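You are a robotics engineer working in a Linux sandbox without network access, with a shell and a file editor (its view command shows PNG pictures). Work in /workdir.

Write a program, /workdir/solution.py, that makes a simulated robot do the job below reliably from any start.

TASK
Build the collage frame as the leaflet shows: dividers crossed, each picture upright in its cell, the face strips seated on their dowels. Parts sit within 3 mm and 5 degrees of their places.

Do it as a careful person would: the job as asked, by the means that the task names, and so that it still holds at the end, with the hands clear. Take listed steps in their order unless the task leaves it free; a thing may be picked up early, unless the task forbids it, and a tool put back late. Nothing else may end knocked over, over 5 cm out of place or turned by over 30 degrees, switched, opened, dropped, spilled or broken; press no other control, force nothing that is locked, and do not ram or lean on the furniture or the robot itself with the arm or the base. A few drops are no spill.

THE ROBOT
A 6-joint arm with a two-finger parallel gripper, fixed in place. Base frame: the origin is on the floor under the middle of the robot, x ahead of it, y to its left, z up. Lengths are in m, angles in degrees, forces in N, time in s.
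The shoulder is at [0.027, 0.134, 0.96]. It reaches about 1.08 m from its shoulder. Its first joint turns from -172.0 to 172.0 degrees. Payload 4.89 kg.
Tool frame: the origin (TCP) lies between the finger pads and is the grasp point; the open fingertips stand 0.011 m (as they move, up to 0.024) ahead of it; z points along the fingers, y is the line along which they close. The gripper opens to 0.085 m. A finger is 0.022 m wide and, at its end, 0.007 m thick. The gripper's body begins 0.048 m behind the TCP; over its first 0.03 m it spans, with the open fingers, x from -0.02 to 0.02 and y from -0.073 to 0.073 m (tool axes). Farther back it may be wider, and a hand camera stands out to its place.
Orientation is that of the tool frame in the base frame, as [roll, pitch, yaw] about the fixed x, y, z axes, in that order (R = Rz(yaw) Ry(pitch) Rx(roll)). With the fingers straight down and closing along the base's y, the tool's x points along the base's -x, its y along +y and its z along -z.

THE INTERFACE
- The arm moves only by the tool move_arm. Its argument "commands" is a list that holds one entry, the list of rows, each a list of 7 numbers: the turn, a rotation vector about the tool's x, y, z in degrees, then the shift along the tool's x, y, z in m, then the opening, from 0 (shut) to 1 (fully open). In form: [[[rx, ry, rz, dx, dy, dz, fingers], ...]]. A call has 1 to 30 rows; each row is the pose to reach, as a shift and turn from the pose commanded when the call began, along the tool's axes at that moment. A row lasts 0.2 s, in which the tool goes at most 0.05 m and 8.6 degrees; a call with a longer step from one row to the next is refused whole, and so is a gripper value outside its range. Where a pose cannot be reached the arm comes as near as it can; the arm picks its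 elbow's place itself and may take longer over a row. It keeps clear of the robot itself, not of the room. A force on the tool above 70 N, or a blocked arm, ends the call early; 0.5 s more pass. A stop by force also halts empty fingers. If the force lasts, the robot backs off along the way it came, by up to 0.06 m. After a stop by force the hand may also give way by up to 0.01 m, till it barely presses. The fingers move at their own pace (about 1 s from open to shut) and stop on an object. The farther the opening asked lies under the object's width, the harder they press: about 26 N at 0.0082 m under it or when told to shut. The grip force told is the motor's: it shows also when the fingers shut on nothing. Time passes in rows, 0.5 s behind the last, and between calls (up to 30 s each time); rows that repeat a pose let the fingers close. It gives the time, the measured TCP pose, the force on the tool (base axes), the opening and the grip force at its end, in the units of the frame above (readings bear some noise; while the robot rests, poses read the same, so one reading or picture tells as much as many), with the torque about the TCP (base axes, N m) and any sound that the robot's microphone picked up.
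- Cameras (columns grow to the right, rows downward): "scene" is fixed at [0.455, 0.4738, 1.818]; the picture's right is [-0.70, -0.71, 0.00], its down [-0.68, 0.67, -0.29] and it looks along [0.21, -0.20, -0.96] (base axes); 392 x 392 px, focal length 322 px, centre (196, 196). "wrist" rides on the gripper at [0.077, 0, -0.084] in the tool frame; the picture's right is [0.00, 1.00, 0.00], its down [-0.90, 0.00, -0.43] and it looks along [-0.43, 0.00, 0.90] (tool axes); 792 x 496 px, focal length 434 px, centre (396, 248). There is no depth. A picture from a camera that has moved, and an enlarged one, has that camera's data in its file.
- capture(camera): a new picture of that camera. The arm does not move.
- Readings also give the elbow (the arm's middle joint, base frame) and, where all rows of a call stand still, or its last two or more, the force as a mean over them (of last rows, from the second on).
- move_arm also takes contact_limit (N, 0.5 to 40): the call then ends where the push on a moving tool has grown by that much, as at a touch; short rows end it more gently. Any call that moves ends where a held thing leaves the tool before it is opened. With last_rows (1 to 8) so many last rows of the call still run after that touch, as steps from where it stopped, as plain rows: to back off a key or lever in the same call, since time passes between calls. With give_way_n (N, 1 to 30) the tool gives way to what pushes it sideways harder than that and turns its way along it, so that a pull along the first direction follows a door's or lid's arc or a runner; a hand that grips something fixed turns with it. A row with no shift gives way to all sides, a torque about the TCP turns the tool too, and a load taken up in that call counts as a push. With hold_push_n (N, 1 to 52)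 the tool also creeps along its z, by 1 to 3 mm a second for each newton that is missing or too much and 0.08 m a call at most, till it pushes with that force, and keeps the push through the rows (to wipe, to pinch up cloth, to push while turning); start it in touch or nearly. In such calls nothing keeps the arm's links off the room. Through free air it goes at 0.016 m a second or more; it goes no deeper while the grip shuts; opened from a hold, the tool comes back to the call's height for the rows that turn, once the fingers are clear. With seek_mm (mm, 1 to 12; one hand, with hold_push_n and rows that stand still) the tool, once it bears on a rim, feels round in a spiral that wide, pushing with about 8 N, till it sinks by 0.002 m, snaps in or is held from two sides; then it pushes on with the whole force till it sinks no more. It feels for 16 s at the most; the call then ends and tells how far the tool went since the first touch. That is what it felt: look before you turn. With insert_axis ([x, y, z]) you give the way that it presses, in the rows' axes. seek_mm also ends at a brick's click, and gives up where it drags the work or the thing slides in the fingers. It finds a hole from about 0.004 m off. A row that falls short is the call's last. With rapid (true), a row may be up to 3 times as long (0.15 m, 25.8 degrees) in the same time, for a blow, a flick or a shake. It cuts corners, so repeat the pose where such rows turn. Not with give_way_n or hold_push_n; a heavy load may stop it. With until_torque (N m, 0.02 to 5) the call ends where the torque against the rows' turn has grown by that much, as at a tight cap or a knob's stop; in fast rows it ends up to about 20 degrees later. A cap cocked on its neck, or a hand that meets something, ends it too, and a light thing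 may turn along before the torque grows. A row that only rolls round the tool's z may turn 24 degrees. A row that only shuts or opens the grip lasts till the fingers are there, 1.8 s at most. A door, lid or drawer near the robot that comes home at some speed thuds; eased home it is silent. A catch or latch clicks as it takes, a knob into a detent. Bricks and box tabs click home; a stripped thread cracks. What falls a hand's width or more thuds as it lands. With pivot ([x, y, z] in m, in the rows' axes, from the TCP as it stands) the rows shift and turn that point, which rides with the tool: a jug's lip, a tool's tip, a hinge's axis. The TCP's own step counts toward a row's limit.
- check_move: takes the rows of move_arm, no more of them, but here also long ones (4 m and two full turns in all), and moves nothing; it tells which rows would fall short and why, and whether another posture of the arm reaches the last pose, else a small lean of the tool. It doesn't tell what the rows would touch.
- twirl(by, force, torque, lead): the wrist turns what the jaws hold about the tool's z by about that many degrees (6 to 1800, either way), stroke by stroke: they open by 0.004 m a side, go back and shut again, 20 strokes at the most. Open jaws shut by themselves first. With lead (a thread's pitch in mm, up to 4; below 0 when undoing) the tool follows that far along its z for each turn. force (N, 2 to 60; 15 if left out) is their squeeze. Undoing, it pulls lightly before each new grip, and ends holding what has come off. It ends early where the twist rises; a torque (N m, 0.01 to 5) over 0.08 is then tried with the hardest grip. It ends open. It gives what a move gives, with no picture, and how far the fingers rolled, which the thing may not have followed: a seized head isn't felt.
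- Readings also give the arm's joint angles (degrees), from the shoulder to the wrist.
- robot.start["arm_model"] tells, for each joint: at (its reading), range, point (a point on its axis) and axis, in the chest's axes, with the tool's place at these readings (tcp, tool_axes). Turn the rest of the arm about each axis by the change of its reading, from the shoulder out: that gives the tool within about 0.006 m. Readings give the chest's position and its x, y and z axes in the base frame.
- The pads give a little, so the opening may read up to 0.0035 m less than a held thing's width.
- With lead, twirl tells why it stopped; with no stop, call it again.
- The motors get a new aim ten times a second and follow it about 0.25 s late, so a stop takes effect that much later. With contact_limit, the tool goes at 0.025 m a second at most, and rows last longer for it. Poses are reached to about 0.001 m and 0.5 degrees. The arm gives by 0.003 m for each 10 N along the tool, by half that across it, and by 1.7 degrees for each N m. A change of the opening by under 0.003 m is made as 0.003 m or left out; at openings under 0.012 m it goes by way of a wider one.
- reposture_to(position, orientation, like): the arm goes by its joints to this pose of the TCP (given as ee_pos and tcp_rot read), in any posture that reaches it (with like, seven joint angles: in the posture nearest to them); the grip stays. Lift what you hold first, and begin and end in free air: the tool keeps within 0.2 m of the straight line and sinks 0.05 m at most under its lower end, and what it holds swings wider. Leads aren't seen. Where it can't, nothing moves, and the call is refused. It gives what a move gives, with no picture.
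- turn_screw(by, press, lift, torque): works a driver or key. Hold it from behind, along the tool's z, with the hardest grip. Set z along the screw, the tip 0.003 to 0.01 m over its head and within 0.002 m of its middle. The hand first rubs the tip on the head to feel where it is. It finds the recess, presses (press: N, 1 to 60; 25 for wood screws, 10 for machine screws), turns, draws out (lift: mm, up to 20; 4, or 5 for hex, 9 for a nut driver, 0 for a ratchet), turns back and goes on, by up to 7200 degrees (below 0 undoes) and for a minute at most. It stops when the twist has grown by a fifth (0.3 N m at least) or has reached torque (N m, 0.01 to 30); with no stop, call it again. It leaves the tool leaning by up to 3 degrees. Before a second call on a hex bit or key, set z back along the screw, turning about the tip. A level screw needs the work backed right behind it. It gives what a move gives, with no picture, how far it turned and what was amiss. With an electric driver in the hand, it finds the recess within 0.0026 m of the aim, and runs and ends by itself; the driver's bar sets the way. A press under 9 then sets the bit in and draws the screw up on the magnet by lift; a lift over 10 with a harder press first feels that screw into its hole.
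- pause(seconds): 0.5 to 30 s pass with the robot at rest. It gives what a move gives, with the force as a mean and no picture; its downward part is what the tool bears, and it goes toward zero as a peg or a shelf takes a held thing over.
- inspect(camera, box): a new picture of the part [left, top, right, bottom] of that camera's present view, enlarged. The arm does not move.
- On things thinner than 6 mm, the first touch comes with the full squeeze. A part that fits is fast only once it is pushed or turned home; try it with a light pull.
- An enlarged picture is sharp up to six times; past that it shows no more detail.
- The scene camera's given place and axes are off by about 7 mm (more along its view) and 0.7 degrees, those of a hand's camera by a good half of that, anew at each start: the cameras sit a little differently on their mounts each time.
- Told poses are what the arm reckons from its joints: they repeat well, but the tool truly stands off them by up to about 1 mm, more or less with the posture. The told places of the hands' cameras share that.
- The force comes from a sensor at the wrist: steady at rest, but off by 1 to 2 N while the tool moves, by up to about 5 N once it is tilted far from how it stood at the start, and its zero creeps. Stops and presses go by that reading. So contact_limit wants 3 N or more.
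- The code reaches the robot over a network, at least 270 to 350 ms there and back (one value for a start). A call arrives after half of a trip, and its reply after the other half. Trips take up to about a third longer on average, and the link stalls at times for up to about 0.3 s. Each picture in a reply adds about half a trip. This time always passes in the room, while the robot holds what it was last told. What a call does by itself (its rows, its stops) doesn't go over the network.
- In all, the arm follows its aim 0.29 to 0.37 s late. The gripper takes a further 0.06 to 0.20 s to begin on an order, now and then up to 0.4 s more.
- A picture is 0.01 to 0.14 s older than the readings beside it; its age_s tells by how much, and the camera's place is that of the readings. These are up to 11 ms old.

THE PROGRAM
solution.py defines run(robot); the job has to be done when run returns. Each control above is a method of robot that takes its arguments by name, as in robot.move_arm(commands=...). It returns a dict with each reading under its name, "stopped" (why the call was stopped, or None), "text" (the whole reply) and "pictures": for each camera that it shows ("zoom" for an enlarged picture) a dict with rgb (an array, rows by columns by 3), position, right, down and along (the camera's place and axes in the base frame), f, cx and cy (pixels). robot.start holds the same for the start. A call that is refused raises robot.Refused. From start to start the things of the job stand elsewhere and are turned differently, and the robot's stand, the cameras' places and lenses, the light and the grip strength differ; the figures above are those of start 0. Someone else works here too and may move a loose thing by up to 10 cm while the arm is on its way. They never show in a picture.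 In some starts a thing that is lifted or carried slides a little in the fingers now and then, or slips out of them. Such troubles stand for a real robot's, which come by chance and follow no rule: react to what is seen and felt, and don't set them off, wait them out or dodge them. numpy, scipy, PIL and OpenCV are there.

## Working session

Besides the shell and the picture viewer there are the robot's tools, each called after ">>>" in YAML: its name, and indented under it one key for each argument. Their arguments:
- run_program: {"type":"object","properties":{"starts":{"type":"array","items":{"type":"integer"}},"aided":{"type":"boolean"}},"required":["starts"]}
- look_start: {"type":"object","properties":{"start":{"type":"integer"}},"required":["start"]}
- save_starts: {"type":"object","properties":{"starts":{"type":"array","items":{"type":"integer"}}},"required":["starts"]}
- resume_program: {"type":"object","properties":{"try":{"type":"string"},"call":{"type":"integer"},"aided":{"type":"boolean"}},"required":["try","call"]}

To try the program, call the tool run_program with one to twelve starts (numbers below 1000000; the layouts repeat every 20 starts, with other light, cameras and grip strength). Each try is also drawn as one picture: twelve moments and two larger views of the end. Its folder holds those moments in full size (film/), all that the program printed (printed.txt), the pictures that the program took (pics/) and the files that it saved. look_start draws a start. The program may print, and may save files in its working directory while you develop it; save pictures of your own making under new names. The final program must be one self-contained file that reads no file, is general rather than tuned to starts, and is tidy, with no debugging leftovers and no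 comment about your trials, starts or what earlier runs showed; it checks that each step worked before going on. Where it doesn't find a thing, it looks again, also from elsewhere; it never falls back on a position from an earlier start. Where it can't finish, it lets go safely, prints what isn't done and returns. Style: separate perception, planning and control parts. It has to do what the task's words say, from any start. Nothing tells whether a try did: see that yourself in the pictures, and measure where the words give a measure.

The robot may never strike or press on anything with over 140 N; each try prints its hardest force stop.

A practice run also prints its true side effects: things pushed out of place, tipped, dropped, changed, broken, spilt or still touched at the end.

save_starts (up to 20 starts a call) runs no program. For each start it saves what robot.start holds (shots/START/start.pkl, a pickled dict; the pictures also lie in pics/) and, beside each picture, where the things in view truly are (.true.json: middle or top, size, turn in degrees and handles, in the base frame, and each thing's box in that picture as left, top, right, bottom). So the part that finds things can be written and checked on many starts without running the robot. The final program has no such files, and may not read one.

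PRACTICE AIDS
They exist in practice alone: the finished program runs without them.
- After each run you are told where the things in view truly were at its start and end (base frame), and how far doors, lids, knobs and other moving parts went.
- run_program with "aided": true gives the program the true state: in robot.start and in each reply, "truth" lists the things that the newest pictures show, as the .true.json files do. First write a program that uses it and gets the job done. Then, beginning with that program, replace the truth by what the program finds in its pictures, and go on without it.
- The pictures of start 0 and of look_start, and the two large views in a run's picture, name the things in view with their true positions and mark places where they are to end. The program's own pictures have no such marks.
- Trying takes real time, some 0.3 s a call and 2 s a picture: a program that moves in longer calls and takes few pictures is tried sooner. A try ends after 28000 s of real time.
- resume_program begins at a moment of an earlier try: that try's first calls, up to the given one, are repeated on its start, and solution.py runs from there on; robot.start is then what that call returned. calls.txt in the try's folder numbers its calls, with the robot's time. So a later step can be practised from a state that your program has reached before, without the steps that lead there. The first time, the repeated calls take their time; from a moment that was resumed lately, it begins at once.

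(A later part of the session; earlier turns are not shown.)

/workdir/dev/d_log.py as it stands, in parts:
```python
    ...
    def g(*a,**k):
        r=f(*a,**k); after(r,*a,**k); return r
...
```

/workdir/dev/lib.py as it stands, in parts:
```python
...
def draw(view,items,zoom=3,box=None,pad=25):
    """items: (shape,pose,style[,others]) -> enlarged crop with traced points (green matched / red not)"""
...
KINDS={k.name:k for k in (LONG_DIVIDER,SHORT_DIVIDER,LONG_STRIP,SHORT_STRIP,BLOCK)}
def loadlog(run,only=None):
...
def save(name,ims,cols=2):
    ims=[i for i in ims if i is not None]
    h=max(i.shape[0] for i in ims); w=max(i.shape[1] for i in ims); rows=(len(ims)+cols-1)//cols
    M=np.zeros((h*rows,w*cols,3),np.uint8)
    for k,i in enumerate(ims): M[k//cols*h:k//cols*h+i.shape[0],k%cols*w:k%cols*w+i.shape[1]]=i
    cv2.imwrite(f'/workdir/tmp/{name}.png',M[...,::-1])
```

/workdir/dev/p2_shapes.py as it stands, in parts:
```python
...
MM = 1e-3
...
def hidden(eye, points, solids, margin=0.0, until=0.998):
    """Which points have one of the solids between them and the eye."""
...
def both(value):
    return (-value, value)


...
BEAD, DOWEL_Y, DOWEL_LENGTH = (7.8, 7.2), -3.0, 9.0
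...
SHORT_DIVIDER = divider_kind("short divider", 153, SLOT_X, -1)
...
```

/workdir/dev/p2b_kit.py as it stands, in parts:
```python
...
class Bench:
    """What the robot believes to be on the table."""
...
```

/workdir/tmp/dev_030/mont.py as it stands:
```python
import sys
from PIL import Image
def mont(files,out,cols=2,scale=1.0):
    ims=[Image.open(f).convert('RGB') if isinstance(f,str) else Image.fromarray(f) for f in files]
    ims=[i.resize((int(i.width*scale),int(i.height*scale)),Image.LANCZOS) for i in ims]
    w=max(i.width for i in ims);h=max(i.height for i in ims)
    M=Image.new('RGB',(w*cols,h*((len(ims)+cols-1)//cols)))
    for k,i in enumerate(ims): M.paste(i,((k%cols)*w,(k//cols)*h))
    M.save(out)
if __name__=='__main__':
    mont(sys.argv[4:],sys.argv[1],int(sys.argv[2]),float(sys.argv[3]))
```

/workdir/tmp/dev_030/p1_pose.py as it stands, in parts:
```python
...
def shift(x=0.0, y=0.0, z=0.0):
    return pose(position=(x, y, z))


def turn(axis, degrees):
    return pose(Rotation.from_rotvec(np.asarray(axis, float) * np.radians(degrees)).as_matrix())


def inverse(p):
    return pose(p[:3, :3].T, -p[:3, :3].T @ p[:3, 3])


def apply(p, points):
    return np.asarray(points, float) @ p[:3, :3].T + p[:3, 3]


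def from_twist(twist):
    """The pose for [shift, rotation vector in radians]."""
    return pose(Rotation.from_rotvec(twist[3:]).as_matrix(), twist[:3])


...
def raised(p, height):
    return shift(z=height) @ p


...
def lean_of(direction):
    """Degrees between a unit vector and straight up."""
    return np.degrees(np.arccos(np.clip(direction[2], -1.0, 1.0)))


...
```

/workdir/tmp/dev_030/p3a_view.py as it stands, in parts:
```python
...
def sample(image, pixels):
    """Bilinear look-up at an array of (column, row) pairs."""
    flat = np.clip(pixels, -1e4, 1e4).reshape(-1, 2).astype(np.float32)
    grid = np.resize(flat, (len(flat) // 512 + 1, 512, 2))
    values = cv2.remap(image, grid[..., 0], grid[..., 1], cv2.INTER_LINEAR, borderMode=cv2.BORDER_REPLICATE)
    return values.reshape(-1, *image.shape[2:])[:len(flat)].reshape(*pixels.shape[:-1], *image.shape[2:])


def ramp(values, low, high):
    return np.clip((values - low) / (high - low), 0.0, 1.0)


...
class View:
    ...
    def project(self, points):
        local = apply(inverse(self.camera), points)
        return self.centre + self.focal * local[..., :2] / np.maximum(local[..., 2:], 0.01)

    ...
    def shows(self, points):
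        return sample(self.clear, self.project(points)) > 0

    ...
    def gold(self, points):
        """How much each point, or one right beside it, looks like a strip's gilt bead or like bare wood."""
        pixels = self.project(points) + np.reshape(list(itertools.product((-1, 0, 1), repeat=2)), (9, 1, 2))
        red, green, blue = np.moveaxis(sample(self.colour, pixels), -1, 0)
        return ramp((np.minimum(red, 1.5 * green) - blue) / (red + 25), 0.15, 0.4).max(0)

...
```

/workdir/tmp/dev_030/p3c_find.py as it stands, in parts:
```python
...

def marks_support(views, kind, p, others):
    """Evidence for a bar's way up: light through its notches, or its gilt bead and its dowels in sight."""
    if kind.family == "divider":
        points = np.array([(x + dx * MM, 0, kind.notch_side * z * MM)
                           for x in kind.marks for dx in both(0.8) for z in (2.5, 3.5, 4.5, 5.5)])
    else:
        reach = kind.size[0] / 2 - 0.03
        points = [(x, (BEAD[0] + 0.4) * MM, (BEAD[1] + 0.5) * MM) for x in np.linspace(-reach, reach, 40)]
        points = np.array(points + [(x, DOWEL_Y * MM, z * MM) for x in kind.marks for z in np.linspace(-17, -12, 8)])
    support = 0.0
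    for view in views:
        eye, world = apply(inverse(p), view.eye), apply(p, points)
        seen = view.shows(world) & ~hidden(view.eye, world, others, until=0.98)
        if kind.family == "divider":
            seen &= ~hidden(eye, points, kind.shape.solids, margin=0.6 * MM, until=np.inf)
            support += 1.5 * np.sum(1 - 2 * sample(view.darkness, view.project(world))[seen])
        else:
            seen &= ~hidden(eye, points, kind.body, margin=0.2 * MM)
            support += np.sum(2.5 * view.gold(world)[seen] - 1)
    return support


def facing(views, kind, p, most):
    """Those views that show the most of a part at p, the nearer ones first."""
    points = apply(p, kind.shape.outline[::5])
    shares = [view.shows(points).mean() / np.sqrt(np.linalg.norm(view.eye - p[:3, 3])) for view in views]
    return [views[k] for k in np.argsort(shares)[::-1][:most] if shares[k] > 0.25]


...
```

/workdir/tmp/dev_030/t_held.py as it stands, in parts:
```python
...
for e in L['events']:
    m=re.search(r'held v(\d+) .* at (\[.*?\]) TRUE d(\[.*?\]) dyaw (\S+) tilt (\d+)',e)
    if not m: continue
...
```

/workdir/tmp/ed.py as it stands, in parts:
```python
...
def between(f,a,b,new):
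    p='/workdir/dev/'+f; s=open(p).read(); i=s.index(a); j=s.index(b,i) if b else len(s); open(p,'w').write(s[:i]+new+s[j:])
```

>>> run_program:
  starts: [92,96,99,90,93,84,86,87]
  aided: true

```text
start 92: the program ran to its end; ended at 1360 s after 549 calls; force stops 0; side effects: none; picture: runs/032_start92/film.png
truly, at the start (base frame, m): long divider middle [0.525, 0.168, 0.756], turned -90.0 degrees; long divider middle [0.485, 0.168, 0.756], turned -90.0 degrees; short divider middle [0.687, 0.61, 0.742], turned -178.0 degrees; short divider middle [0.48, 0.448, 0.756], turned -90.0 degrees; picture block middle [0.63, -0.212, 0.758], turned -90.0 degrees; picture block middle [0.802, -0.104, 0.756], turned -117.0 degrees; picture block middle [0.609, -0.124, 0.758], turned 110.0 degrees; picture block middle [0.741, -0.001, 0.758], turned -63.0 degrees; picture block middle [0.506, -0.2, 0.758], turned 86.0 degrees; picture block middle [0.63, -0.022, 0.758], turned -90.0 degrees; picture block middle [0.453, -0.037, 0.755], turned -103.0 degrees; picture block middle [0.556, -0.023, 0.758], turned 145.0 degrees; picture block middle [0.699, -0.145, 0.758], turned -175.0 degrees; long face strip middle [0.665, 0.356, 0.764], turned 0.0 degrees; short face strip middle [0.665, 0.424, 0.764], turned 0.0 degrees; long face strip middle [0.665, 0.56, 0.764], turned 0.0 degrees
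truly, at the end (base frame, m): long divider middle [0.691, 0.168, 0.762], turned -90.0 degrees; long divider middle [0.641, 0.168, 0.762], turned -90.0 degrees; short divider middle [0.501, -0.013, 0.756], turned 90.0 degrees; short divider middle [0.666, 0.137, 0.762], turned -180.0 degrees; picture block middle [0.63, -0.212, 0.758], turned -90.0 degrees; picture block middle [0.803, -0.104, 0.756], turned -116.0 degrees; picture block middle [0.609, -0.124, 0.758], turned 110.0 degrees; picture block middle [0.741, -0.001, 0.758], turned -63.0 degrees; picture block middle [0.506, -0.2, 0.758], turned 86.0 degrees; picture block middle [0.63, -0.022, 0.758], turned -90.0 degrees; picture block middle [0.452, -0.037, 0.755], turned -103.0 degrees; picture block middle [0.556, -0.023, 0.758], turned 145.0 degrees; picture block middle [0.699, -0.145, 0.758], turned -175.0 degrees; long face strip middle [0.665, 0.356, 0.764], turned 0.0 degrees; short face strip middle [0.665, 0.424, 0.764], turned 0.0 degrees; long face strip middle [0.665, 0.56, 0.764], turned 0.0 degrees
Not done: short divider, blue picture, orange picture, green picture, yellow picture, red picture, teal picture, purple picture, brown picture, pink picture, long face strip, long face strip, short face strip, short face strip
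filled 3 mishaps 0 real 1235

start 96: the program ran to its end; ended at 2706 s after 1178 calls; force stops 0; side effects: none; picture: runs/032_start96/film.png
truly, at the start (base frame, m): long divider middle [0.575, 0.218, 0.756], turned -90.0 degrees; long divider middle [0.494, 0.256, 0.746], turned 77.0 degrees; short divider middle [0.565, 0.498, 0.756], turned -90.0 degrees; short divider middle [0.5, 0.434, 0.748], turned 70.0 degrees; picture block middle [0.6, -0.08, 0.758], turned -31.0 degrees; picture block middle [0.82, 0.02, 0.758], turned -3.0 degrees; picture block middle [0.857, -0.059, 0.756], turned -123.0 degrees; picture block middle [0.7, -0.219, 0.757], turned 109.0 degrees; picture block middle [0.508, -0.034, 0.756], turned -62.0 degrees; picture block middle [0.735, 0.052, 0.758], turned -166.0 degrees; picture block middle [0.686, -0.082, 0.758], turned 80.0 degrees; picture block middle [0.505, 0.067, 0.756], turned 100.0 degrees; picture block middle [0.776, -0.165, 0.758], turned -76.0 degrees; long face strip middle [0.715, 0.406, 0.764], turned 0.0 degrees; short face strip middle [0.715, 0.474, 0.764], turned 0.0 degrees; long face strip middle [0.64, 0.628, 0.764], turned 10.0 degrees
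truly, at the end (base frame, m): long divider middle [0.74, 0.218, 0.762], turned -90.0 degrees; long divider middle [0.691, 0.218, 0.762], turned 90.0 degrees; short divider middle [0.715, 0.188, 0.762], turned -180.0 degrees; short divider middle [0.715, 0.249, 0.762], turned 0.0 degrees; picture block middle [0.765, 0.279, 0.764], turned -90.0 degrees; picture block middle [0.765, 0.219, 0.764], turned -90.0 degrees; picture block middle [0.764, 0.156, 0.764], turned -90.0 degrees; picture block middle [0.716, 0.28, 0.764], turned -90.0 degrees; picture block middle [0.715, 0.218, 0.764], turned -90.0 degrees; picture block middle [0.715, 0.157, 0.764], turned -90.0 degrees; picture block middle [0.666, 0.28, 0.764], turned -90.0 degrees; picture block middle [0.666, 0.219, 0.764], turned -90.0 degrees; picture block middle [0.666, 0.157, 0.764], turned -90.0 degrees; long face strip middle [0.628, 0.218, 0.773], turned -90.0 degrees; short face strip middle [0.715, 0.113, 0.773], turned 0.0 degrees; long face strip middle [0.802, 0.218, 0.773], turned 90.0 degrees
long divider: the part slipped out of the fingers
short divider: the short divider did not go in
short divider: the short divider did not go in
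yellow picture: the part slipped out of the fingers
purple picture: the part slipped out of the fingers
The frame is built.
filled 17 mishaps 5 real 2347

start 99: the program ran to its end; ended at 1262 s after 551 calls; force stops 0; side effects: none; picture: runs/032_start99/film.png
truly, at the start (base frame, m): long divider middle [0.542, 0.075, 0.756], turned 94.0 degrees; long divider middle [0.485, 0.118, 0.756], turned -90.0 degrees; short divider middle [0.515, 0.398, 0.756], turned -90.0 degrees; short divider middle [0.48, 0.398, 0.756], turned -90.0 degrees; picture block middle [0.777, -0.321, 0.756], turned -142.0 degrees; picture block middle [0.536, -0.094, 0.758], turned 154.0 degrees; picture block middle [0.719, -0.052, 0.758], turned 159.0 degrees; picture block middle [0.806, -0.225, 0.755], turned 86.0 degrees; picture block middle [0.515, -0.321, 0.756], turned 5.0 degrees; picture block middle [0.469, -0.248, 0.758], turned 13.0 degrees; picture block middle [0.645, -0.248, 0.758], turned -149.0 degrees; picture block middle [0.64, -0.075, 0.758], turned -11.0 degrees; picture block middle [0.744, -0.145, 0.758], turned -176.0 degrees; long face strip middle [0.665, 0.306, 0.764], turned 0.0 degrees; short face strip middle [0.765, 0.381, 0.759], turned 5.0 degrees; long face strip middle [0.665, 0.51, 0.764], turned 0.0 degrees
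truly, at the end (base frame, m): long divider middle [0.64, 0.118, 0.762], turned 90.0 degrees; long divider middle [0.69, 0.118, 0.762], turned -90.0 degrees; short divider middle [0.665, 0.149, 0.762], turned -180.0 degrees; short divider middle [0.665, 0.088, 0.762], turned 180.0 degrees; picture block middle [0.714, 0.179, 0.764], turned -91.0 degrees; picture block middle [0.714, 0.118, 0.764], turned -90.0 degrees; picture block middle [0.715, 0.057, 0.764], turned -90.0 degrees; picture block middle [0.665, 0.18, 0.764], turned -90.0 degrees; picture block middle [0.664, 0.119, 0.764], turned -90.0 degrees; picture block middle [0.665, 0.057, 0.764], turned -91.0 degrees; picture block middle [0.616, 0.18, 0.764], turned -89.0 degrees; picture block middle [0.616, 0.119, 0.764], turned -90.0 degrees; picture block middle [0.616, 0.057, 0.764], turned -89.0 degrees; long face strip middle [0.578, 0.118, 0.773], turned -90.0 degrees; short face strip middle [0.665, 0.223, 0.773], turned -180.0 degrees; long face strip middle [0.752, 0.118, 0.773], turned 90.0 degrees
blue picture: the blue picture has moved
The frame is built.
filled 17 mishaps 1 real 1118

start 90: the program ran to its end; ended at 1217 s after 525 calls; force stops 0; side effects: none; picture: runs/032_start90/film.png
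truly, at the start (base frame, m): long divider middle [0.525, 0.168, 0.756], turned -90.0 degrees; long divider middle [0.485, 0.168, 0.756], turned -90.0 degrees; short divider middle [0.515, 0.448, 0.756], turned -90.0 degrees; short divider middle [0.552, 0.317, 0.756], turned 173.0 degrees; picture block middle [0.575, -0.278, 0.754], turned -173.0 degrees; picture block middle [0.638, -0.05, 0.758], turned -7.0 degrees; picture block middle [0.556, -0.057, 0.758], turned -154.0 degrees; picture block middle [0.642, -0.188, 0.758], turned -1.0 degrees; picture block middle [0.47, -0.265, 0.758], turned 33.0 degrees; picture block middle [0.474, 0.017, 0.758], turned 1.0 degrees; picture block middle [0.81, -0.261, 0.755], turned -32.0 degrees; picture block middle [0.775, -0.028, 0.758], turned -175.0 degrees; picture block middle [0.57, -0.188, 0.758], turned -178.0 degrees; long face strip middle [0.665, 0.356, 0.764], turned 0.0 degrees; short face strip middle [0.665, 0.424, 0.764], turned 0.0 degrees; long face strip middle [0.62, 0.602, 0.759], turned -168.0 degrees
truly, at the end (base frame, m): long divider middle [0.641, 0.168, 0.762], turned -90.0 degrees; long divider middle [0.69, 0.168, 0.762], turned -90.0 degrees; short divider middle [0.665, 0.198, 0.762], turned 180.0 degrees; short divider middle [0.665, 0.137, 0.762], turned -180.0 degrees; picture block middle [0.714, 0.229, 0.764], turned -90.0 degrees; picture block middle [0.715, 0.168, 0.764], turned -90.0 degrees; picture block middle [0.715, 0.106, 0.764], turned -90.0 degrees; picture block middle [0.666, 0.229, 0.764], turned -90.0 degrees; picture block middle [0.665, 0.168, 0.764], turned -90.0 degrees; picture block middle [0.665, 0.107, 0.764], turned -89.0 degrees; picture block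 middle [0.615, 0.229, 0.764], turned -90.0 degrees; picture block middle [0.616, 0.168, 0.764], turned -89.0 degrees; picture block middle [0.616, 0.106, 0.764], turned -90.0 degrees; long face strip middle [0.752, 0.168, 0.773], turned 90.0 degrees; short face strip middle [0.665, 0.063, 0.773], turned 0.0 degrees; long face strip middle [0.578, 0.168, 0.773], turned -90.0 degrees
The frame is built.
filled 17 mishaps 0 real 1073

start 93: the program ran to its end; ended at 1045 s after 472 calls; force stops 0; side effects: none; picture: runs/032_start93/film.png
truly, at the start (base frame, m): long divider middle [0.584, 0.171, 0.756], turned -103.0 degrees; long divider middle [0.624, -0.02, 0.756], turned 0.0 degrees; short divider middle [0.551, 0.46, 0.747], turned 89.0 degrees; short divider middle [0.58, 0.448, 0.756], turned -90.0 degrees; picture block middle [0.579, -0.169, 0.758], turned 85.0 degrees; picture block middle [0.783, -0.061, 0.758], turned 0.0 degrees; picture block middle [0.658, -0.106, 0.758], turned -36.0 degrees; picture block middle [0.889, -0.196, 0.758], turned -163.0 degrees; picture block middle [0.568, -0.249, 0.758], turned 156.0 degrees; picture block middle [0.574, -0.084, 0.758], turned 93.0 degrees; picture block middle [0.79, -0.137, 0.758], turned -146.0 degrees; picture block middle [0.901, -0.098, 0.757], turned 137.0 degrees; picture block middle [0.826, -0.271, 0.756], turned -169.0 degrees; long face strip middle [0.765, 0.356, 0.764], turned 0.0 degrees; short face strip middle [0.765, 0.424, 0.764], turned 0.0 degrees; long face strip middle [0.787, 0.579, 0.764], turned -171.0 degrees
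truly, at the end (base frame, m): long divider middle [0.74, 0.168, 0.762], turned -90.0 degrees; long divider middle [0.79, 0.168, 0.762], turned 90.0 degrees; short divider middle [0.765, 0.199, 0.762], turned 0.0 degrees; short divider middle [0.765, 0.138, 0.762], turned -180.0 degrees; picture block middle [0.815, 0.23, 0.764], turned -90.0 degrees; picture block middle [0.814, 0.169, 0.764], turned -90.0 degrees; picture block middle [0.814, 0.107, 0.764], turned -90.0 degrees; picture block middle [0.765, 0.23, 0.764], turned -90.0 degrees; picture block middle [0.765, 0.169, 0.764], turned -90.0 degrees; picture block middle [0.766, 0.107, 0.764], turned -90.0 degrees; picture block middle [0.716, 0.229, 0.764], turned -90.0 degrees; picture block middle [0.716, 0.169, 0.764], turned -90.0 degrees; picture block middle [0.716, 0.107, 0.764], turned -90.0 degrees; long face strip middle [0.852, 0.168, 0.773], turned 90.0 degrees; short face strip middle [0.765, 0.063, 0.773], turned 0.0 degrees; long face strip middle [0.678, 0.168, 0.773], turned -90.0 degrees
The frame is built.
filled 17 mishaps 0 real 963

start 84: the program ran to its end; ended at 1113 s after 520 calls; force stops 0; side effects: none; picture: runs/032_start84/film.png
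truly, at the start (base frame, m): long divider middle [0.525, 0.218, 0.756], turned -90.0 degrees; long divider middle [0.485, 0.218, 0.756], turned -90.0 degrees; short divider middle [0.515, 0.498, 0.756], turned -90.0 degrees; short divider middle [0.48, 0.498, 0.756], turned -90.0 degrees; picture block middle [0.458, -0.065, 0.756], turned -114.0 degrees; picture block middle [0.734, -0.067, 0.758], turned 165.0 degrees; picture block middle [0.561, -0.046, 0.758], turned 106.0 degrees; picture block middle [0.808, -0.169, 0.755], turned -121.0 degrees; picture block middle [0.492, -0.142, 0.758], turned -173.0 degrees; picture block middle [0.628, 0.05, 0.758], turned -27.0 degrees; picture block middle [0.64, -0.08, 0.758], turned 161.0 degrees; picture block middle [0.656, -0.162, 0.758], turned 122.0 degrees; picture block middle [0.521, -0.222, 0.756], turned 137.0 degrees; long face strip middle [0.665, 0.406, 0.764], turned 0.0 degrees; short face strip middle [0.665, 0.474, 0.764], turned 0.0 degrees; long face strip middle [0.648, 0.657, 0.761], turned -29.0 degrees
truly, at the end (base frame, m): long divider middle [0.639, 0.218, 0.762], turned -90.0 degrees; long divider middle [0.689, 0.218, 0.762], turned -90.0 degrees; short divider middle [0.664, 0.187, 0.762], turned -180.0 degrees; short divider middle [0.664, 0.249, 0.762], turned -180.0 degrees; picture block middle [0.713, 0.28, 0.764], turned -90.0 degrees; picture block middle [0.713, 0.219, 0.764], turned -90.0 degrees; picture block middle [0.713, 0.157, 0.764], turned -90.0 degrees; picture block middle [0.664, 0.28, 0.764], turned -90.0 degrees; picture block middle [0.664, 0.219, 0.764], turned -90.0 degrees; picture block middle [0.664, 0.156, 0.764], turned -90.0 degrees; picture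 block middle [0.615, 0.28, 0.764], turned -90.0 degrees; picture block middle [0.615, 0.218, 0.764], turned -90.0 degrees; picture block middle [0.615, 0.157, 0.764], turned -90.0 degrees; long face strip middle [0.751, 0.218, 0.773], turned 90.0 degrees; short face strip middle [0.664, 0.113, 0.773], turned 0.0 degrees; long face strip middle [0.577, 0.218, 0.773], turned -90.0 degrees
purple picture: the purple picture has moved
The frame is built.
filled 17 mishaps 1 real 998

start 86: the program ran to its end; ended at 1304 s after 558 calls; force stops 0; side effects: none; picture: runs/032_start86/film.png
truly, at the start (base frame, m): long divider middle [0.575, 0.268, 0.756], turned -90.0 degrees; long divider middle [0.64, 0.407, 0.756], turned -180.0 degrees; short divider middle [0.565, 0.548, 0.756], turned -90.0 degrees; short divider middle [0.53, 0.548, 0.756], turned -90.0 degrees; picture block middle [0.521, 0.103, 0.758], turned 159.0 degrees; picture block middle [0.68, -0.076, 0.758], turned 2.0 degrees; picture block middle [0.508, -0.074, 0.757], turned 59.0 degrees; picture block middle [0.829, -0.129, 0.758], turned -50.0 degrees; picture block middle [0.655, 0.068, 0.758], turned 117.0 degrees; picture block middle [0.843, -0.036, 0.758], turned 132.0 degrees; picture block middle [0.638, -0.165, 0.757], turned 127.0 degrees; picture block middle [0.52, 0.011, 0.758], turned 71.0 degrees; picture block middle [0.61, -0.01, 0.758], turned 175.0 degrees; long face strip middle [0.715, 0.456, 0.764], turned 0.0 degrees; short face strip middle [0.715, 0.524, 0.764], turned 0.0 degrees; long face strip middle [0.715, 0.66, 0.764], turned 0.0 degrees
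truly, at the end (base frame, m): long divider middle [0.74, 0.268, 0.762], turned -90.0 degrees; long divider middle [0.691, 0.268, 0.762], turned -90.0 degrees; short divider middle [0.715, 0.299, 0.762], turned -180.0 degrees; short divider middle [0.715, 0.238, 0.762], turned 180.0 degrees; picture block middle [0.765, 0.329, 0.764], turned -90.0 degrees; picture block middle [0.765, 0.268, 0.764], turned -90.0 degrees; picture block middle [0.764, 0.207, 0.764], turned -90.0 degrees; picture block middle [0.715, 0.329, 0.764], turned -90.0 degrees; picture block middle [0.716, 0.268, 0.764], turned -90.0 degrees; picture block middle [0.715, 0.207, 0.764], turned -90.0 degrees; picture block middle [0.666, 0.33, 0.764], turned -90.0 degrees; picture block middle [0.665, 0.269, 0.764], turned -90.0 degrees; picture block middle [0.666, 0.206, 0.764], turned -90.0 degrees; long face strip middle [0.802, 0.268, 0.773], turned 90.0 degrees; short face strip middle [0.715, 0.163, 0.773], turned 0.0 degrees; long face strip middle [0.628, 0.268, 0.773], turned -90.0 degrees
The frame is built.
filled 17 mishaps 0 real 1163

start 87: the program ran to its end; ended at 1183 s after 504 calls; force stops 0; side effects: none; picture: runs/032_start87/film.png
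truly, at the start (base frame, m): long divider middle [0.625, 0.118, 0.756], turned -90.0 degrees; long divider middle [0.585, 0.118, 0.756], turned -90.0 degrees; short divider middle [0.615, 0.398, 0.756], turned -90.0 degrees; short divider middle [0.58, 0.398, 0.756], turned -90.0 degrees; picture block middle [0.711, -0.163, 0.758], turned 6.0 degrees; picture block middle [0.89, -0.21, 0.758], turned 139.0 degrees; picture block middle [0.809, -0.058, 0.758], turned -127.0 degrees; picture block middle [0.56, -0.255, 0.757], turned 139.0 degrees; picture block middle [0.688, -0.267, 0.758], turned -84.0 degrees; picture block middle [0.801, -0.16, 0.758], turned -138.0 degrees; picture block middle [0.576, -0.11, 0.758], turned -74.0 degrees; picture block middle [0.888, -0.066, 0.758], turned -92.0 degrees; picture block middle [0.834, -0.309, 0.758], turned 154.0 degrees; long face strip middle [0.765, 0.306, 0.764], turned 0.0 degrees; short face strip middle [0.765, 0.374, 0.764], turned 0.0 degrees; long face strip middle [0.771, 0.54, 0.764], turned 11.0 degrees
truly, at the end (base frame, m): long divider middle [0.79, 0.118, 0.762], turned -90.0 degrees; long divider middle [0.741, 0.118, 0.762], turned -90.0 degrees; short divider middle [0.765, 0.149, 0.762], turned -180.0 degrees; short divider middle [0.765, 0.087, 0.762], turned -180.0 degrees; picture block middle [0.814, 0.18, 0.764], turned -90.0 degrees; picture block middle [0.815, 0.118, 0.764], turned -90.0 degrees; picture block middle [0.815, 0.057, 0.764], turned -90.0 degrees; picture block middle [0.766, 0.18, 0.764], turned -90.0 degrees; picture block middle [0.766, 0.118, 0.764], turned -90.0 degrees; picture block middle [0.766, 0.056, 0.764], turned -90.0 degrees; picture block middle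 [0.716, 0.18, 0.764], turned -91.0 degrees; picture block middle [0.716, 0.119, 0.764], turned -89.0 degrees; picture block middle [0.716, 0.057, 0.764], turned -90.0 degrees; long face strip middle [0.678, 0.118, 0.773], turned -90.0 degrees; short face strip middle [0.765, 0.013, 0.773], turned 0.0 degrees; long face strip middle [0.852, 0.118, 0.773], turned 90.0 degrees
The frame is built.
filled 17 mishaps 0 real 1043
```

```bash
cd /workdir; grep -E "PICK|again|detour|PUT|STOOD|upswing|slide|SEATED|MISHAP|close" runs/032_start92/events.txt | sed -n 7,42p | cut -c1-210
```

```text
[188 432s]  again short divider [44, 45] ('short divider', 0.92, [-185.63, 280.53, -12.72, 0.17, 0.42, 89.85], 'TRUE d[-0.4, -0.0, -0.3] dyaw 0.1 tilt 0/0.2')
[188 432s] PICK short divider cost 0.0 open 16 [0.64, 0.0, 21.48, 0.0, 0.0, 0.0]
[211 487s] SEATED short divider
[216 497s]  again short divider [51, 52] ('short divider', 0.75, [22.71, 441.41, -27.76, -90.17, -1.4, 1.76], 'TRUE d[-1.2, 1.0, -0.8] dyaw -0.1 tilt 90/90.0')
[216 497s]  detour None
[216 497s]  slide [-1.0, 20.0, 0.0]
[227 529s]  again short divider [54, 55] ('short divider', 0.94, [22.13, 460.33, -27.44, -90.18, -1.09, 1.58], 'TRUE d[-1.5, 1.1, -1.1] dyaw 0.2 tilt 90/90.0')
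[227 529s]  detour (np.float64(1.0), [0.0, 61.0, 2.0, -90.0, 0.0, -0.0])
[227 529s] PICK short divider cost 1.0 open 26 [0.0, -23.57, 0.0, 90.0, 0.0, 0.0]
[237 557s]  PUT [0.0, 61.0, 2.0, -90.0, 0.0, -0.0]
[242 568s]  again short divider [57, 58] ('short divider', 0.77, [-0.38, 60.74, 1.92, 89.82, 0.03, -0.04], 'TRUE d[-0.7, 0.8, -0.2] dyaw -0.1 tilt 90/90.0')
[242 568s] PICK short divider cost 0.0 open 26 [0.0, 20.57, 0.0, -90.0, -0.0, -0.0]
[249 584s]  upswing [-80.0, -0.0, 190.0, -87.5, -25.32, 25.63] -1.0
[262 623s]  STOOD
[267 634s]  again short divider [61, 62] ('short divider', 0.9, [-164.75, -180.2, -11.56, -126.92, 127.34, -0.5], 'TRUE d[-0.7, 1.0, -0.5] dyaw 0.1 tilt 180/179.5')
[267 634s]  detour (np.float64(2.5), [-116.99, -329.99, -9.64, -100.84, 100.84, -41.77])
[267 634s] PICK short divider cost 2.5 open 16 [-8.0, 0.0, -25.48, 180.0, 0.0, 0.0]
[277 661s]  PUT [-116.99, -329.99, -9.64, -100.84, 100.84, -41.77]
[282 673s]  again short divider [64, 65] ('short divider', 0.9, [-120.6, -329.96, -15.82, -69.4, 69.46, -69.45], 'TRUE d[-0.1, 0.6, -0.9] dyaw 0.1 tilt 90/90.0')
[282 673s]  detour (np.float64(0.0), [0.0, -61.0, 2.0, -90.0, 0.0, -0.0])
[282 673s] PICK short divider cost 0.0 open 26 [0.0, -20.57, 0.0, 90.0, 0.0, 0.0]
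[293 702s]  PUT [0.0, -61.0, 2.0, -90.0, 0.0, -0.0]
[298 712s]  again short divider [67, 68] ('short divider', 0.73, [0.36, -61.17, 2.64, 89.82, 0.09, -0.15], 'TRUE d[-0.6, 0.7, -0.5] dyaw -0.1 tilt 90/90.0')
[298 712s] PICK short divider cost 0.0 open 26 [0.0, 20.57, 0.0, -90.0, -0.0, -0.0]
[305 728s]  upswing [-80.0, -0.0, 190.0, -87.5, -25.32, 25.63] -1.0
[318 768s]  STOOD
[323 778s]  again short divider [71, 72] ('short divider', 0.91, [-164.78, -179.93, -11.74, -127.16, 127.09, -0.34], 'TRUE d[-0.7, 0.7, -0.3] dyaw -0.1 tilt 180/179.5')
[323 778s]  detour (np.float64(2.5), [-116.99, -329.99, -9.64, -100.84, 100.84, -41.77])
[323 778s] PICK short divider cost 2.5 open 16 [-8.0, 0.0, -25.48, 180.0, 0.0, 0.0]
[334 807s]  PUT [-116.99, -329.99, -9.64, -100.84, 100.84, -41.77]
[339 819s]  again short divider [74, 75] ('short divider', 0.91, [-119.71, -329.7, -16.51, -69.34, 69.59, -69.65], 'TRUE d[-0.0, 1.4, -0.2] dyaw 0.3 tilt 90/90.0')
[339 819s]  detour (np.float64(1.0), [0.0, -61.0, 2.0, -90.0, 0.0, -0.0])
[339 819s] PICK short divider cost 1.0 open 26 [0.0, -23.57, 0.0, 90.0, 0.0, 0.0]
[350 848s]  PUT [0.0, -61.0, 2.0, -90.0, 0.0, -0.0]
[355 858s]  again short divider [77, 78] ('short divider', 0.79, [-0.14, -60.78, 2.45, 89.82, 0.07, -0.12], 'TRUE d[-1.1, 1.3, -0.3] dyaw -0.1 tilt 90/90.0')
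[355 858s] PICK short divider cost 0.0 open 26 [0.0, 20.57, 0.0, -90.0, -0.0, -0.0]
```

```bash
cd /workdir; grep -E "PICK|again|detour|PUT|STOOD|upswing|slide|SEATED|MISHAP|close" runs/032_start96/events.txt | awk '/picture/{exit} {print}' | sed -n 4,60p | cut -c1-190
```

```text
[129 300s]  again long divider [34, 35] ('long divider', 0.88, [-220.58, 37.87, -22.48, -85.2, -70.41, 50.34], 'TRUE d[0.7, -0.7, -0.3] dyaw 0.1 tilt 102/105.1')
[129 300s]  detour (np.float64(1.0), [0.0, 61.0, 2.0, -90.0, 0.0, 0.0])
[129 300s] PICK long divider cost 1.0 open 26 [0.0, -23.57, 0.0, 90.0, 0.0, 0.0]
[140 328s]  PUT [0.0, 61.0, 2.0, -90.0, 0.0, 0.0]
[145 338s]  again long divider [37, 38] ('long divider', 0.6, [-0.38, 61.07, 3.23, -89.96, -0.2, 0.37], 'TRUE d[1.5, 0.1, -0.9] dyaw -0.4 tilt 90/90.0')
[145 338s] PICK long divider cost 0.0 open 26 [0.0, -20.57, 0.0, 90.0, 0.0, 0.0]
[153 356s]  upswing [-80.0, -250.0, 190.0, 26.88, -112.27, -112.35] 1.0
[166 392s]  STOOD
[171 402s]  again long divider [41, 42] ('long divider', 0.92, [-68.11, -240.16, -12.97, -1.48, 0.17, 0.15], 'TRUE d[0.2, -0.6, 0.0] dyaw -0.2 tilt 0/1.5')
[171 402s] PICK long divider cost 0.0 open 16 [-14.77, 0.0, 21.48, 0.0, 0.0, 0.0]
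[177 418s] MISHAP the part slipped out of the fingers
```

```bash
cd /workdir; cat > tmp/t92.py <<'E'
exec(open('/workdir/dev/lib.py').read())
L,op,vs=loadlog('032_start92',range(55,72))
b=Bench(vs[57].case); p=b.case@shift(0,.061,.002)@turn(X,-90)
ims=[draw(vs[k],[(SHORT_DIVIDER.shape,p,'dark')],zoom=2,pad=25) for k in (57,58)]
ims.append(draw(vs[60],[(SHORT_DIVIDER.shape,raised(p,.025),'dark')],zoom=1,pad=40))
save('a',ims,1)
E
python3 tmp/t92.py; awk '/MISHAP/{n++} n>=1' runs/032_start96/events.txt | grep -E "PICK|again|detour|PUT|STOOD|slide|SEATED|MISHAP|close" | awk '/PICK.*picture/{exit} {print}' | grep -v "again.*picture" | cut -c1-175
```

```text
[177 418s] MISHAP the part slipped out of the fingers
[194 453s]  again long divider [48, 49] ('long divider', 0.89, [-68.2, -241.34, -13.85, -0.97, 0.02, 0.34], 'TRUE d[0.5, -1.2, 0.5] dyaw -0.4 tilt 0/1.0')
[194 453s] PICK long divider cost 0.0 open 16 [-14.77, 0.0, 21.48, 0.0, 0.0, 0.0]
[227 530s] SEATED long divider
[232 538s]  again short divider [56, 57] ('short divider', 0.94, [-150.17, 278.61, -12.87, 0.15, -0.0, 90.18], 'TRUE d[0.9, 0.1, 0.5] dyaw -0.1 tilt 0/0.1')
[232 538s] PICK short divider cost 0.0 open 16 [3.23, 0.0, 21.48, 0.0, 0.0, 0.0]
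[267 621s] SEATED short divider
[272 631s]  again short divider [64, 65] ('short divider', 0.88, [-214.89, 216.42, -21.75, -75.15, -56.7, 50.71], 'TRUE d[1.4, 0.4, 0.7] dyaw 0.2 tilt 102/90.0')
[272 631s]  detour (np.float64(3.0), [0.0, 61.0, 2.0, -90.0, 0.0, 0.0])
[272 631s] PICK short divider cost 3.0 open 26 [-32.0, -23.57, 0.0, 90.0, 0.0, 0.0]
[282 658s]  PUT [0.0, 61.0, 2.0, -90.0, 0.0, 0.0]
[287 668s]  again short divider [67, 68] ('short divider', 0.73, [0.17, 61.56, 2.08, 89.88, 0.33, 0.1], 'TRUE d[1.0, -0.1, 0.2] dyaw -0.4 tilt 90/90.0')
[287 668s] PICK short divider cost 0.0 open 26 [0.0, 20.57, 0.0, -90.0, -0.0, -0.0]
[308 725s]  STOOD
[313 735s]  again short divider [71, 72] ('short divider', 0.75, [-69.17, -239.53, -11.9, -0.04, -2.53, -179.85], 'TRUE d[0.8, -0.9, -0.1] dyaw -0.3 tilt 180/1.5')
[313 735s] PICK short divider cost 0.0 open 16 [-3.23, 0.0, 21.48, 0.0, 0.0, 180.0]
[422 991s] MISHAP the short divider did not go in
[427 1004s]  PUT [-21.0, -210.0, -11.0, 0.0, -0.0, 180.0]
[439 1027s]  again long face strip [87, 86, 85] ('long face strip', 0.91, [-0.46, 186.5, 1.25, 2.43, -0.0, 0.06], 'TRUE d[1.4, 0.6, -5.8] dyaw -0.1 tilt 0/2.5')
[444 1038s]  again short divider [89, 90] ('short divider', 0.9, [-21.17, -209.65, -12.1, -0.13, 179.91, 0.44], 'TRUE d[0.7, -1.2, -0.3] dyaw -0.1 tilt 180/179.7')
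[444 1038s]  detour None
[444 1038s]  slide [0.0, -6.0, 0.0]
[457 1079s]  again short divider [92, 93] ('short divider', 0.81, [-21.04, -219.46, -17.27, 0.2, -127.26, -127.18], 'TRUE d[0.6, -0.4, -0.1] dyaw -0.2 tilt 90/90.0')
[457 1079s]  detour (np.float64(1.0), [0.0, -61.0, 2.0, 0.0, 127.28, 127.28])
[457 1079s] PICK short divider cost 1.0 open 26 [0.0, 23.57, 0.0, 0.0, 127.28, 127.28]
[468 1106s]  PUT [0.0, -61.0, 2.0, 0.0, 127.28, 127.28]
[473 1117s]  again short divider [95, 96] None
[485 1147s]  again short divider [101, 102] None
[493 1163s]  again long face strip [105, 104, 103] ('long face strip', 0.95, [-0.42, 186.71, 1.19, 2.51, -0.2, -0.07], 'TRUE d[1.2, 0.5, -5.7] dyaw 0.1 tilt 0/2.5')
[497 1175s]  again short divider [107, 108] None
[539 1261s]  again short divider [128, 129] ('short divider', 0.63, [0.43, -60.93, 3.07, 90.07, 0.51, 0.1], 'TRUE d[1.4, -1.1, -0.1] dyaw -0.4 tilt 90/90.0')
[539 1261s] PICK short divider cost 0.0 open 26 [0.0, 20.57, 0.0, -90.0, -0.0, -0.0]
[560 1317s]  STOOD
[565 1328s]  again short divider [132, 133] ('short divider', 0.73, [-68.33, -240.03, -12.43, 0.06, -1.96, -179.9], 'TRUE d[0.0, -0.9, 0.1] dyaw -0.1 tilt 180/1.3')
[565 1328s] PICK short divider cost 0.0 open 16 [-3.23, 0.0, 21.48, 0.0, 0.0, 180.0]
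[657 1530s] MISHAP the short divider did not go in
[662 1544s]  PUT [-21.0, -210.0, -11.0, -0.0, -0.0, 180.0]
[674 1567s]  again long face strip [148, 147, 146] ('long face strip', 0.94, [-0.1, 186.66, 1.27, 2.57, -0.25, -0.07], 'TRUE d[1.2, 0.4, -5.5] dyaw 0.0 tilt 0/2.5')
[679 1578s]  again short divider [150, 151] ('short divider', 0.78, [-20.83, -210.34, -11.56, -0.4, 179.95, 0.27], 'TRUE d[0.7, -0.6, -0.9] dyaw -0.3 tilt 180/179.9')
[679 1578s]  detour None
[679 1578s]  slide [0.0, -6.0, 0.0]
[692 1619s]  again short divider [153, 154] ('short divider', 0.83, [-21.01, -219.78, -17.3, 0.24, -127.12, -127.2], 'TRUE d[0.9, -1.2, -0.2] dyaw -0.3 tilt 90/90.0')
[692 1619s]  detour (np.float64(1.0), [0.0, -61.0, 2.0, 0.0, 127.28, 127.28])
[692 1619s] PICK short divider cost 1.0 open 26 [0.0, 23.57, 0.0, 0.0, 127.28, 127.28]
[704 1649s]  PUT [0.0, -61.0, 2.0, 0.0, 127.28, 127.28]
[709 1659s]  again short divider [156, 157] ('short divider', 0.71, [-0.06, -60.83, 2.68, -0.13, -127.23, -127.3], 'TRUE d[1.0, -1.1, -0.1] dyaw 0.0 tilt 90/90.0')
[709 1659s] PICK short divider cost 0.0 open 26 [0.0, 20.57, 0.0, 0.0, 127.28, 127.28]
[729 1711s]  STOOD
[734 1721s]  again short divider [160, 161] ('short divider', 0.88, [-68.99, -239.97, -12.4, -1.94, 0.08, -0.06], 'TRUE d[0.8, -0.9, -0.2] dyaw 0.0 tilt 0/2.0')
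[734 1721s] PICK short divider cost 0.0 open 16 [3.23, 0.0, 21.48, 0.0, 0.0, 0.0]
[754 1765s] SEATED short divider
```

View /workdir/tmp/a.png

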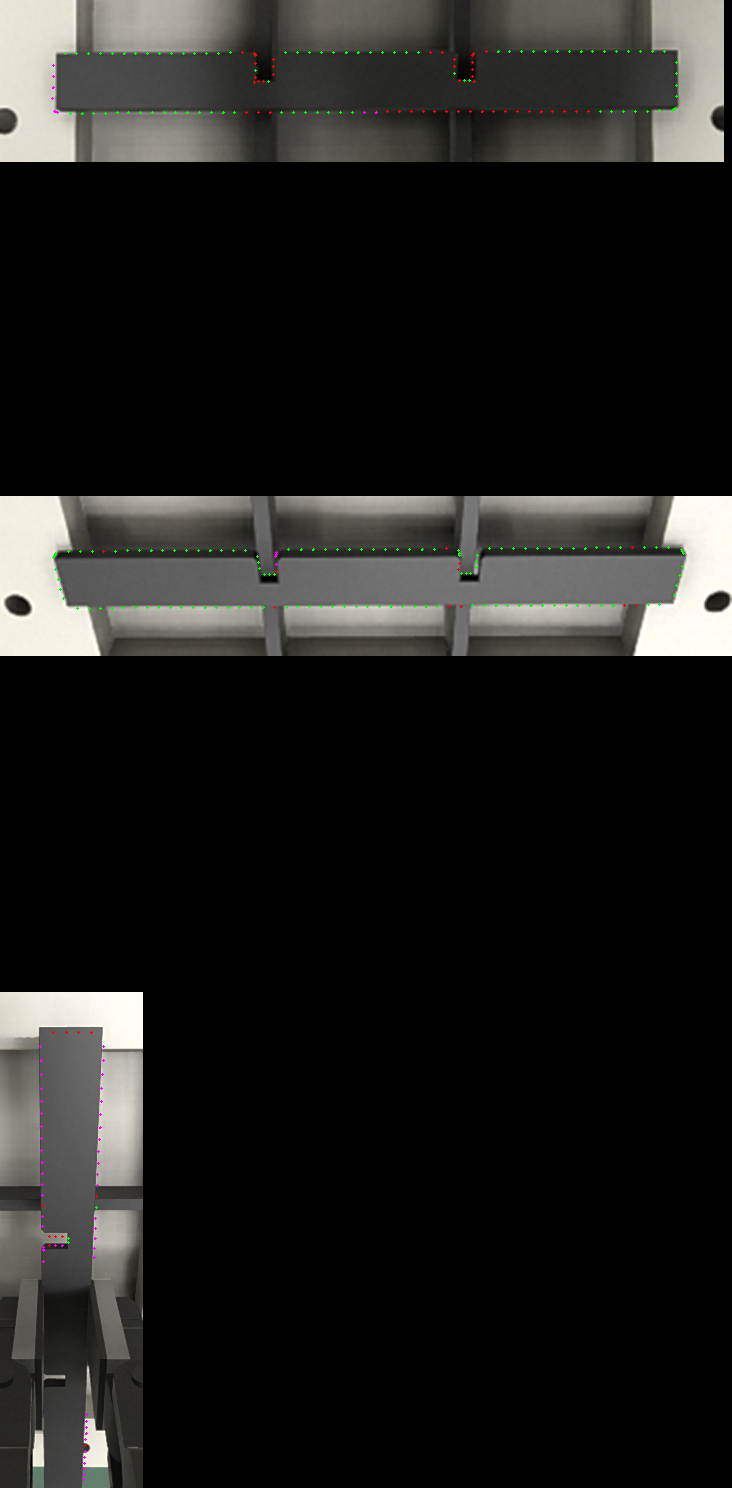

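```bash
cd /workdir; cat > tmp/t96.py <<'E'
exec(open('/workdir/dev/lib.py').read())
L,op,vs=loadlog('032_start96',{71,72,132,133})
tw=lambda t: from_twist(np.r_[np.array(t[:3])*1e-3,np.radians(t[3:])])
ims=[]
for k,t in ((71,[-69.17, -239.53, -11.9, -0.04, -2.53, -179.85]),(132,[-68.33, -240.03, -12.43, 0.06, -1.96, -179.9])):
    p=vs[k].case@tw(t)
    ims+=[draw(vs[j],[(SHORT_DIVIDER.shape,p,'dark')],zoom=3,pad=12) for j in (k,k+1)]
    print([[round(float(marks_support([vs[j]],SHORT_DIVIDER,q,())),1) for q in (p,p@turn(X,180))] for j in (k,k+1)])
save('a',ims[:2],1)
E
python3 tmp/t96.py; grep -n -A9 "def darkness\|def brightness\|def colour" dev/p3a_view.py | head -40
```

```text
[[0.0, 0.0], [-6.0, -4.4]]
[[0.0, 0.0], [-6.0, -3.7]]
94:    def colour(self):
95-        return cv2.GaussianBlur(self.rgb.astype(np.float32), (0, 0), 0.7) * self.optics.gains.astype(np.float32)
96-
97-    @cached_property
98:    def brightness(self):
99-        """The green channel, lifted so that the green table counts as light as the mat."""
100-        red, green, blue = np.moveaxis(self.colour, -1, 0)
101-        return green + 1.8 * np.clip(green - red, 0, None) + 0.5 * np.clip(red - green - 10, 0, None)
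102-
103-    @cached_property
104-    def greenness(self):
105-        """About 0.1 on the table's top, in light or shade, and 0 on greys and browns."""
106-        red, green, _ = np.moveaxis(cv2.GaussianBlur(self.colour, (0, 0), 0.6), -1, 0)
107-        return np.clip((green - red) / (green + red + 25), -0.01, 0.15)
--
110:    def darkness(self):
111-        """1 on the dark dividers and strips, 0 on what they lie on."""
112-        size = 0.06 * self.focal / max(self.eye[2] - self.optics.level, 0.08)
113-        ground = cv2.blur(closed(cv2.medianBlur(self.brightness, 5), size), (15, 15))
114-        red, green, blue = np.moveaxis(self.colour, -1, 0)
115-        tint = np.maximum.reduce([1.6 * (green - red), red - blue, blue - red]) / (self.colour.max(-1) + 15)
116-        return ramp(self.brightness / np.minimum(ground, 215), 0.74, 0.54) * ramp(tint, 0.4, 0.22)
117-
118-    def gold(self, points):
119-        """How much each point, or one right beside it, looks like a strip's gilt bead or like bare wood."""
```

View /workdir/tmp/a.png

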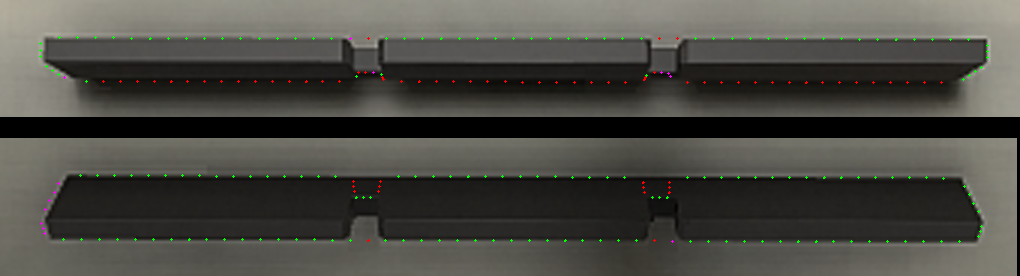

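```bash
cd /workdir; cp dev/p3c_find.py tmp/p3c_old.py; python3 - <<'E'
exec(open('/workdir/tmp/ed.py').read())
between('p3c_find.py','def marks_support(','def facing(','''def notch_support(view, kind, p, others):
    """Evidence for a divider's way up: what shows through its notches is lighter or darker than the wood beside them."""
    points = np.array([(x + dx * MM, 0, kind.notch_side * z * MM)
                       for x in kind.marks for dx in both(0.8) for z in (2.5, 3.5, 4.5, 5.5)])
    seen = (view.shows(apply(p, points)) & ~hidden(view.eye, apply(p, points), others, until=0.98)
            & ~hidden(apply(inverse(p), view.eye), points, kind.shape.solids, margin=0.6 * MM, until=np.inf))
    notch, *flanks = (np.log(sample(view.brightness, view.project(apply(p, points + x * MM * X))) + 10) for x in (0, -5, 5))
    contrast = np.maximum(notch - np.maximum(*flanks), np.minimum(*flanks) - notch)
    return np.sum(3 * ramp(contrast, 0.04, 0.2) - 1.5, where=seen)


def bead_support(view, kind, p, others):
    """Evidence for a strip's way up: its gilt bead and its dowels are in sight where they should be."""
    reach = kind.size[0] / 2 - 0.03
    points = [(x, (BEAD[0] + 0.4) * MM, (BEAD[1] + 0.5) * MM) for x in np.linspace(-reach, reach, 40)]
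    points = np.array(points + [(x, DOWEL_Y * MM, z * MM) for x in kind.marks for z in np.linspace(-17, -12, 8)])
    seen = (view.shows(apply(p, points)) & ~hidden(view.eye, apply(p, points), others, until=0.98)
            & ~hidden(apply(inverse(p), view.eye), points, kind.body, margin=0.2 * MM))
    return np.sum(2.5 * view.gold(apply(p, points)) - 1, where=seen)


def marks_support(views, kind, p, others=()):
    support = notch_support if kind.family == "divider" else bead_support
    return sum(support(view, kind, p, others) for view in views)


''')
E
grep -n -A1 "^def marks_support\|^def facing" dev/p3c_find.py | cut -c1-100
cat > tmp/t_notch.py <<'E'
exec(open('/workdir/dev/lib.py').read())
import re,ast
src=open('/workdir/tmp/p3c_old.py').read(); exec(src[src.index('def marks_support'):src.index('def facing')].replace('marks_support','old_support'))
tw=lambda t: from_twist(np.r_[np.array(t[:3])*1e-3,np.radians(t[3:])])
R=[]
for f in sorted(glob.glob('/workdir/runs/03[012]*/events.txt')+glob.glob('/workdir/runs/029*/events.txt')):
    run=f.split('/')[-2]
    if not os.path.exists(f.replace('events.txt','log.pkl')): continue
    cs=[]
    for l in open(f):
        m=re.search(r"again \w+ divider (\[.*?\]) (\(.*\))",l)
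        if m:
            name,merit,t,tr=ast.literal_eval(m.group(2)); g=re.search(r'tilt (\d+)',tr)
            if g: cs.append((ast.literal_eval(m.group(1)),name,t,int(g.group(1))))
    L,op,vs=loadlog(run,{k for c in cs for k in c[0]})
    for ks,name,t,tilt in cs:
        p=vs[ks[0]].case@tw(t); views=[vs[k] for k in ks]; kind=KINDS[name]
        flat=50<tilt<130
        if not flat and abs(lean_of(p[:3,2])-tilt)>90: p=p@turn(X,180)
        o,n=([float(fn(views,kind,q,())) for q in (p,p@turn(X,180))] for fn in (old_support,marks_support))
        R.append((run[2:],ks[0],name[0],tilt,flat,round(t[2]),o,n))
st=[r for r in R if not r[4]]
for w,i in (('old',6),('new',7)):
    m=np.array([r[i][0]-r[i][1] for r in st]); print(w,len(m),np.percentile(m,[0,2,5,10,25,50,75]).round(1), 'mean level',np.mean([r[i][0] for r in st]).round(1))
f=lambda r:'%s v%d %s t%d z%d old %.0f/%.0f new %.0f/%.0f'%(*r[:4],r[5],*r[6],*r[7])
print(*[f(r) for r in sorted(st,key=lambda r:r[7][0]-r[7][1])[:10]],sep='\n'); print('flat')
print(*[f(r) for r in sorted([r for r in R if r[4]],key=lambda r:abs(r[7][0]-r[7][1]))[:22]],sep='\n')
E
python3 tmp/t_notch.py
```

```text
94:def marks_support(views, kind, p, others=()):
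95-    support = notch_support if kind.family == "divider" else bead_support
--
99:def facing(views, kind, p, most):
100-    """Those views that show the most of a part at p, the nearer ones first."""
old 140 [-2.5 -0.1  0.   0.   0.   5.6 12. ] mean level 0.1
new 140 [ 0.   7.6  9.7 10.4 11.5 12.  12. ] mean level 5.9
9_start41 v39 s t0 z-12 old 0/0 new 0/0
9_start46 v40 l t4 z0 old 0/0 new 0/0
9_start46 v43 l t4 z0 old 4/-4 new 4/-2
9_start46 v32 l t0 z-12 old 6/-6 new 6/-2
0_start56 v22 l t0 z-13 old 6/-6 new 6/-3
9_start51 v32 l t0 z-13 old 6/-6 new 6/-3
2_start96 v150 s t180 z-12 old 6/-6 new 6/-3
1_start62 v22 l t0 z-12 old 6/-4 new 6/-4
0_start57 v29 l t0 z-13 old 6/-6 new 6/-4
9_start44 v22 l t0 z-13 old 6/-6 new 6/-4
flat
2_start96 v92 s t90 z-17 old -39/-48 new -18/-47
1_start72 v47 s t90 z-27 old -42/-48 new -16/-48
2_start96 v153 s t90 z-17 old -38/-48 new 0/-46
2_start92 v51 s t90 z-28 old -34/-48 new 1/-48
2_start96 v64 s t102 z-22 old -19/-48 new 6/-48
1_start72 v56 s t90 z-27 old -2/-46 new 14/-48
0_start56 v29 l t102 z-22 old -24/-29 new 20/-48
1_start72 v62 s t90 z2 old -48/-48 new 22/-48
0_start56 v54 s t90 z2 old -48/-48 new 26/-44
2_start92 v97 s t90 z2 old -38/-45 new -45/26
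2_start96 v34 l t102 z-22 old -19/-48 new 24/-48
1_start78 v32 l t90 z2 old -1/-34 new 24/-48
2_start92 v54 s t90 z-27 old -1/-48 new 26/-48
0_start56 v51 s t102 z-22 old -12/-43 new 26/-48
1_start72 v59 s t90 z-27 old 9/-47 new 27/-48
0_start56 v32 l t90 z1 old 0/-48 new 29/-47
2_start92 v57 s t90 z2 old -47/-48 new -48/32
2_start92 v77 s t90 z2 old -41/-47 new -46/34
2_start92 v67 s t90 z3 old -46/-48 new -48/32
2_start92 v107 s t90 z2 old -45/-48 new -47/33
2_start92 v87 s t90 z2 old -40/-48 new -46/35
2_start92 v64 s t90 z-16 old -26/-48 new 35/-48
```

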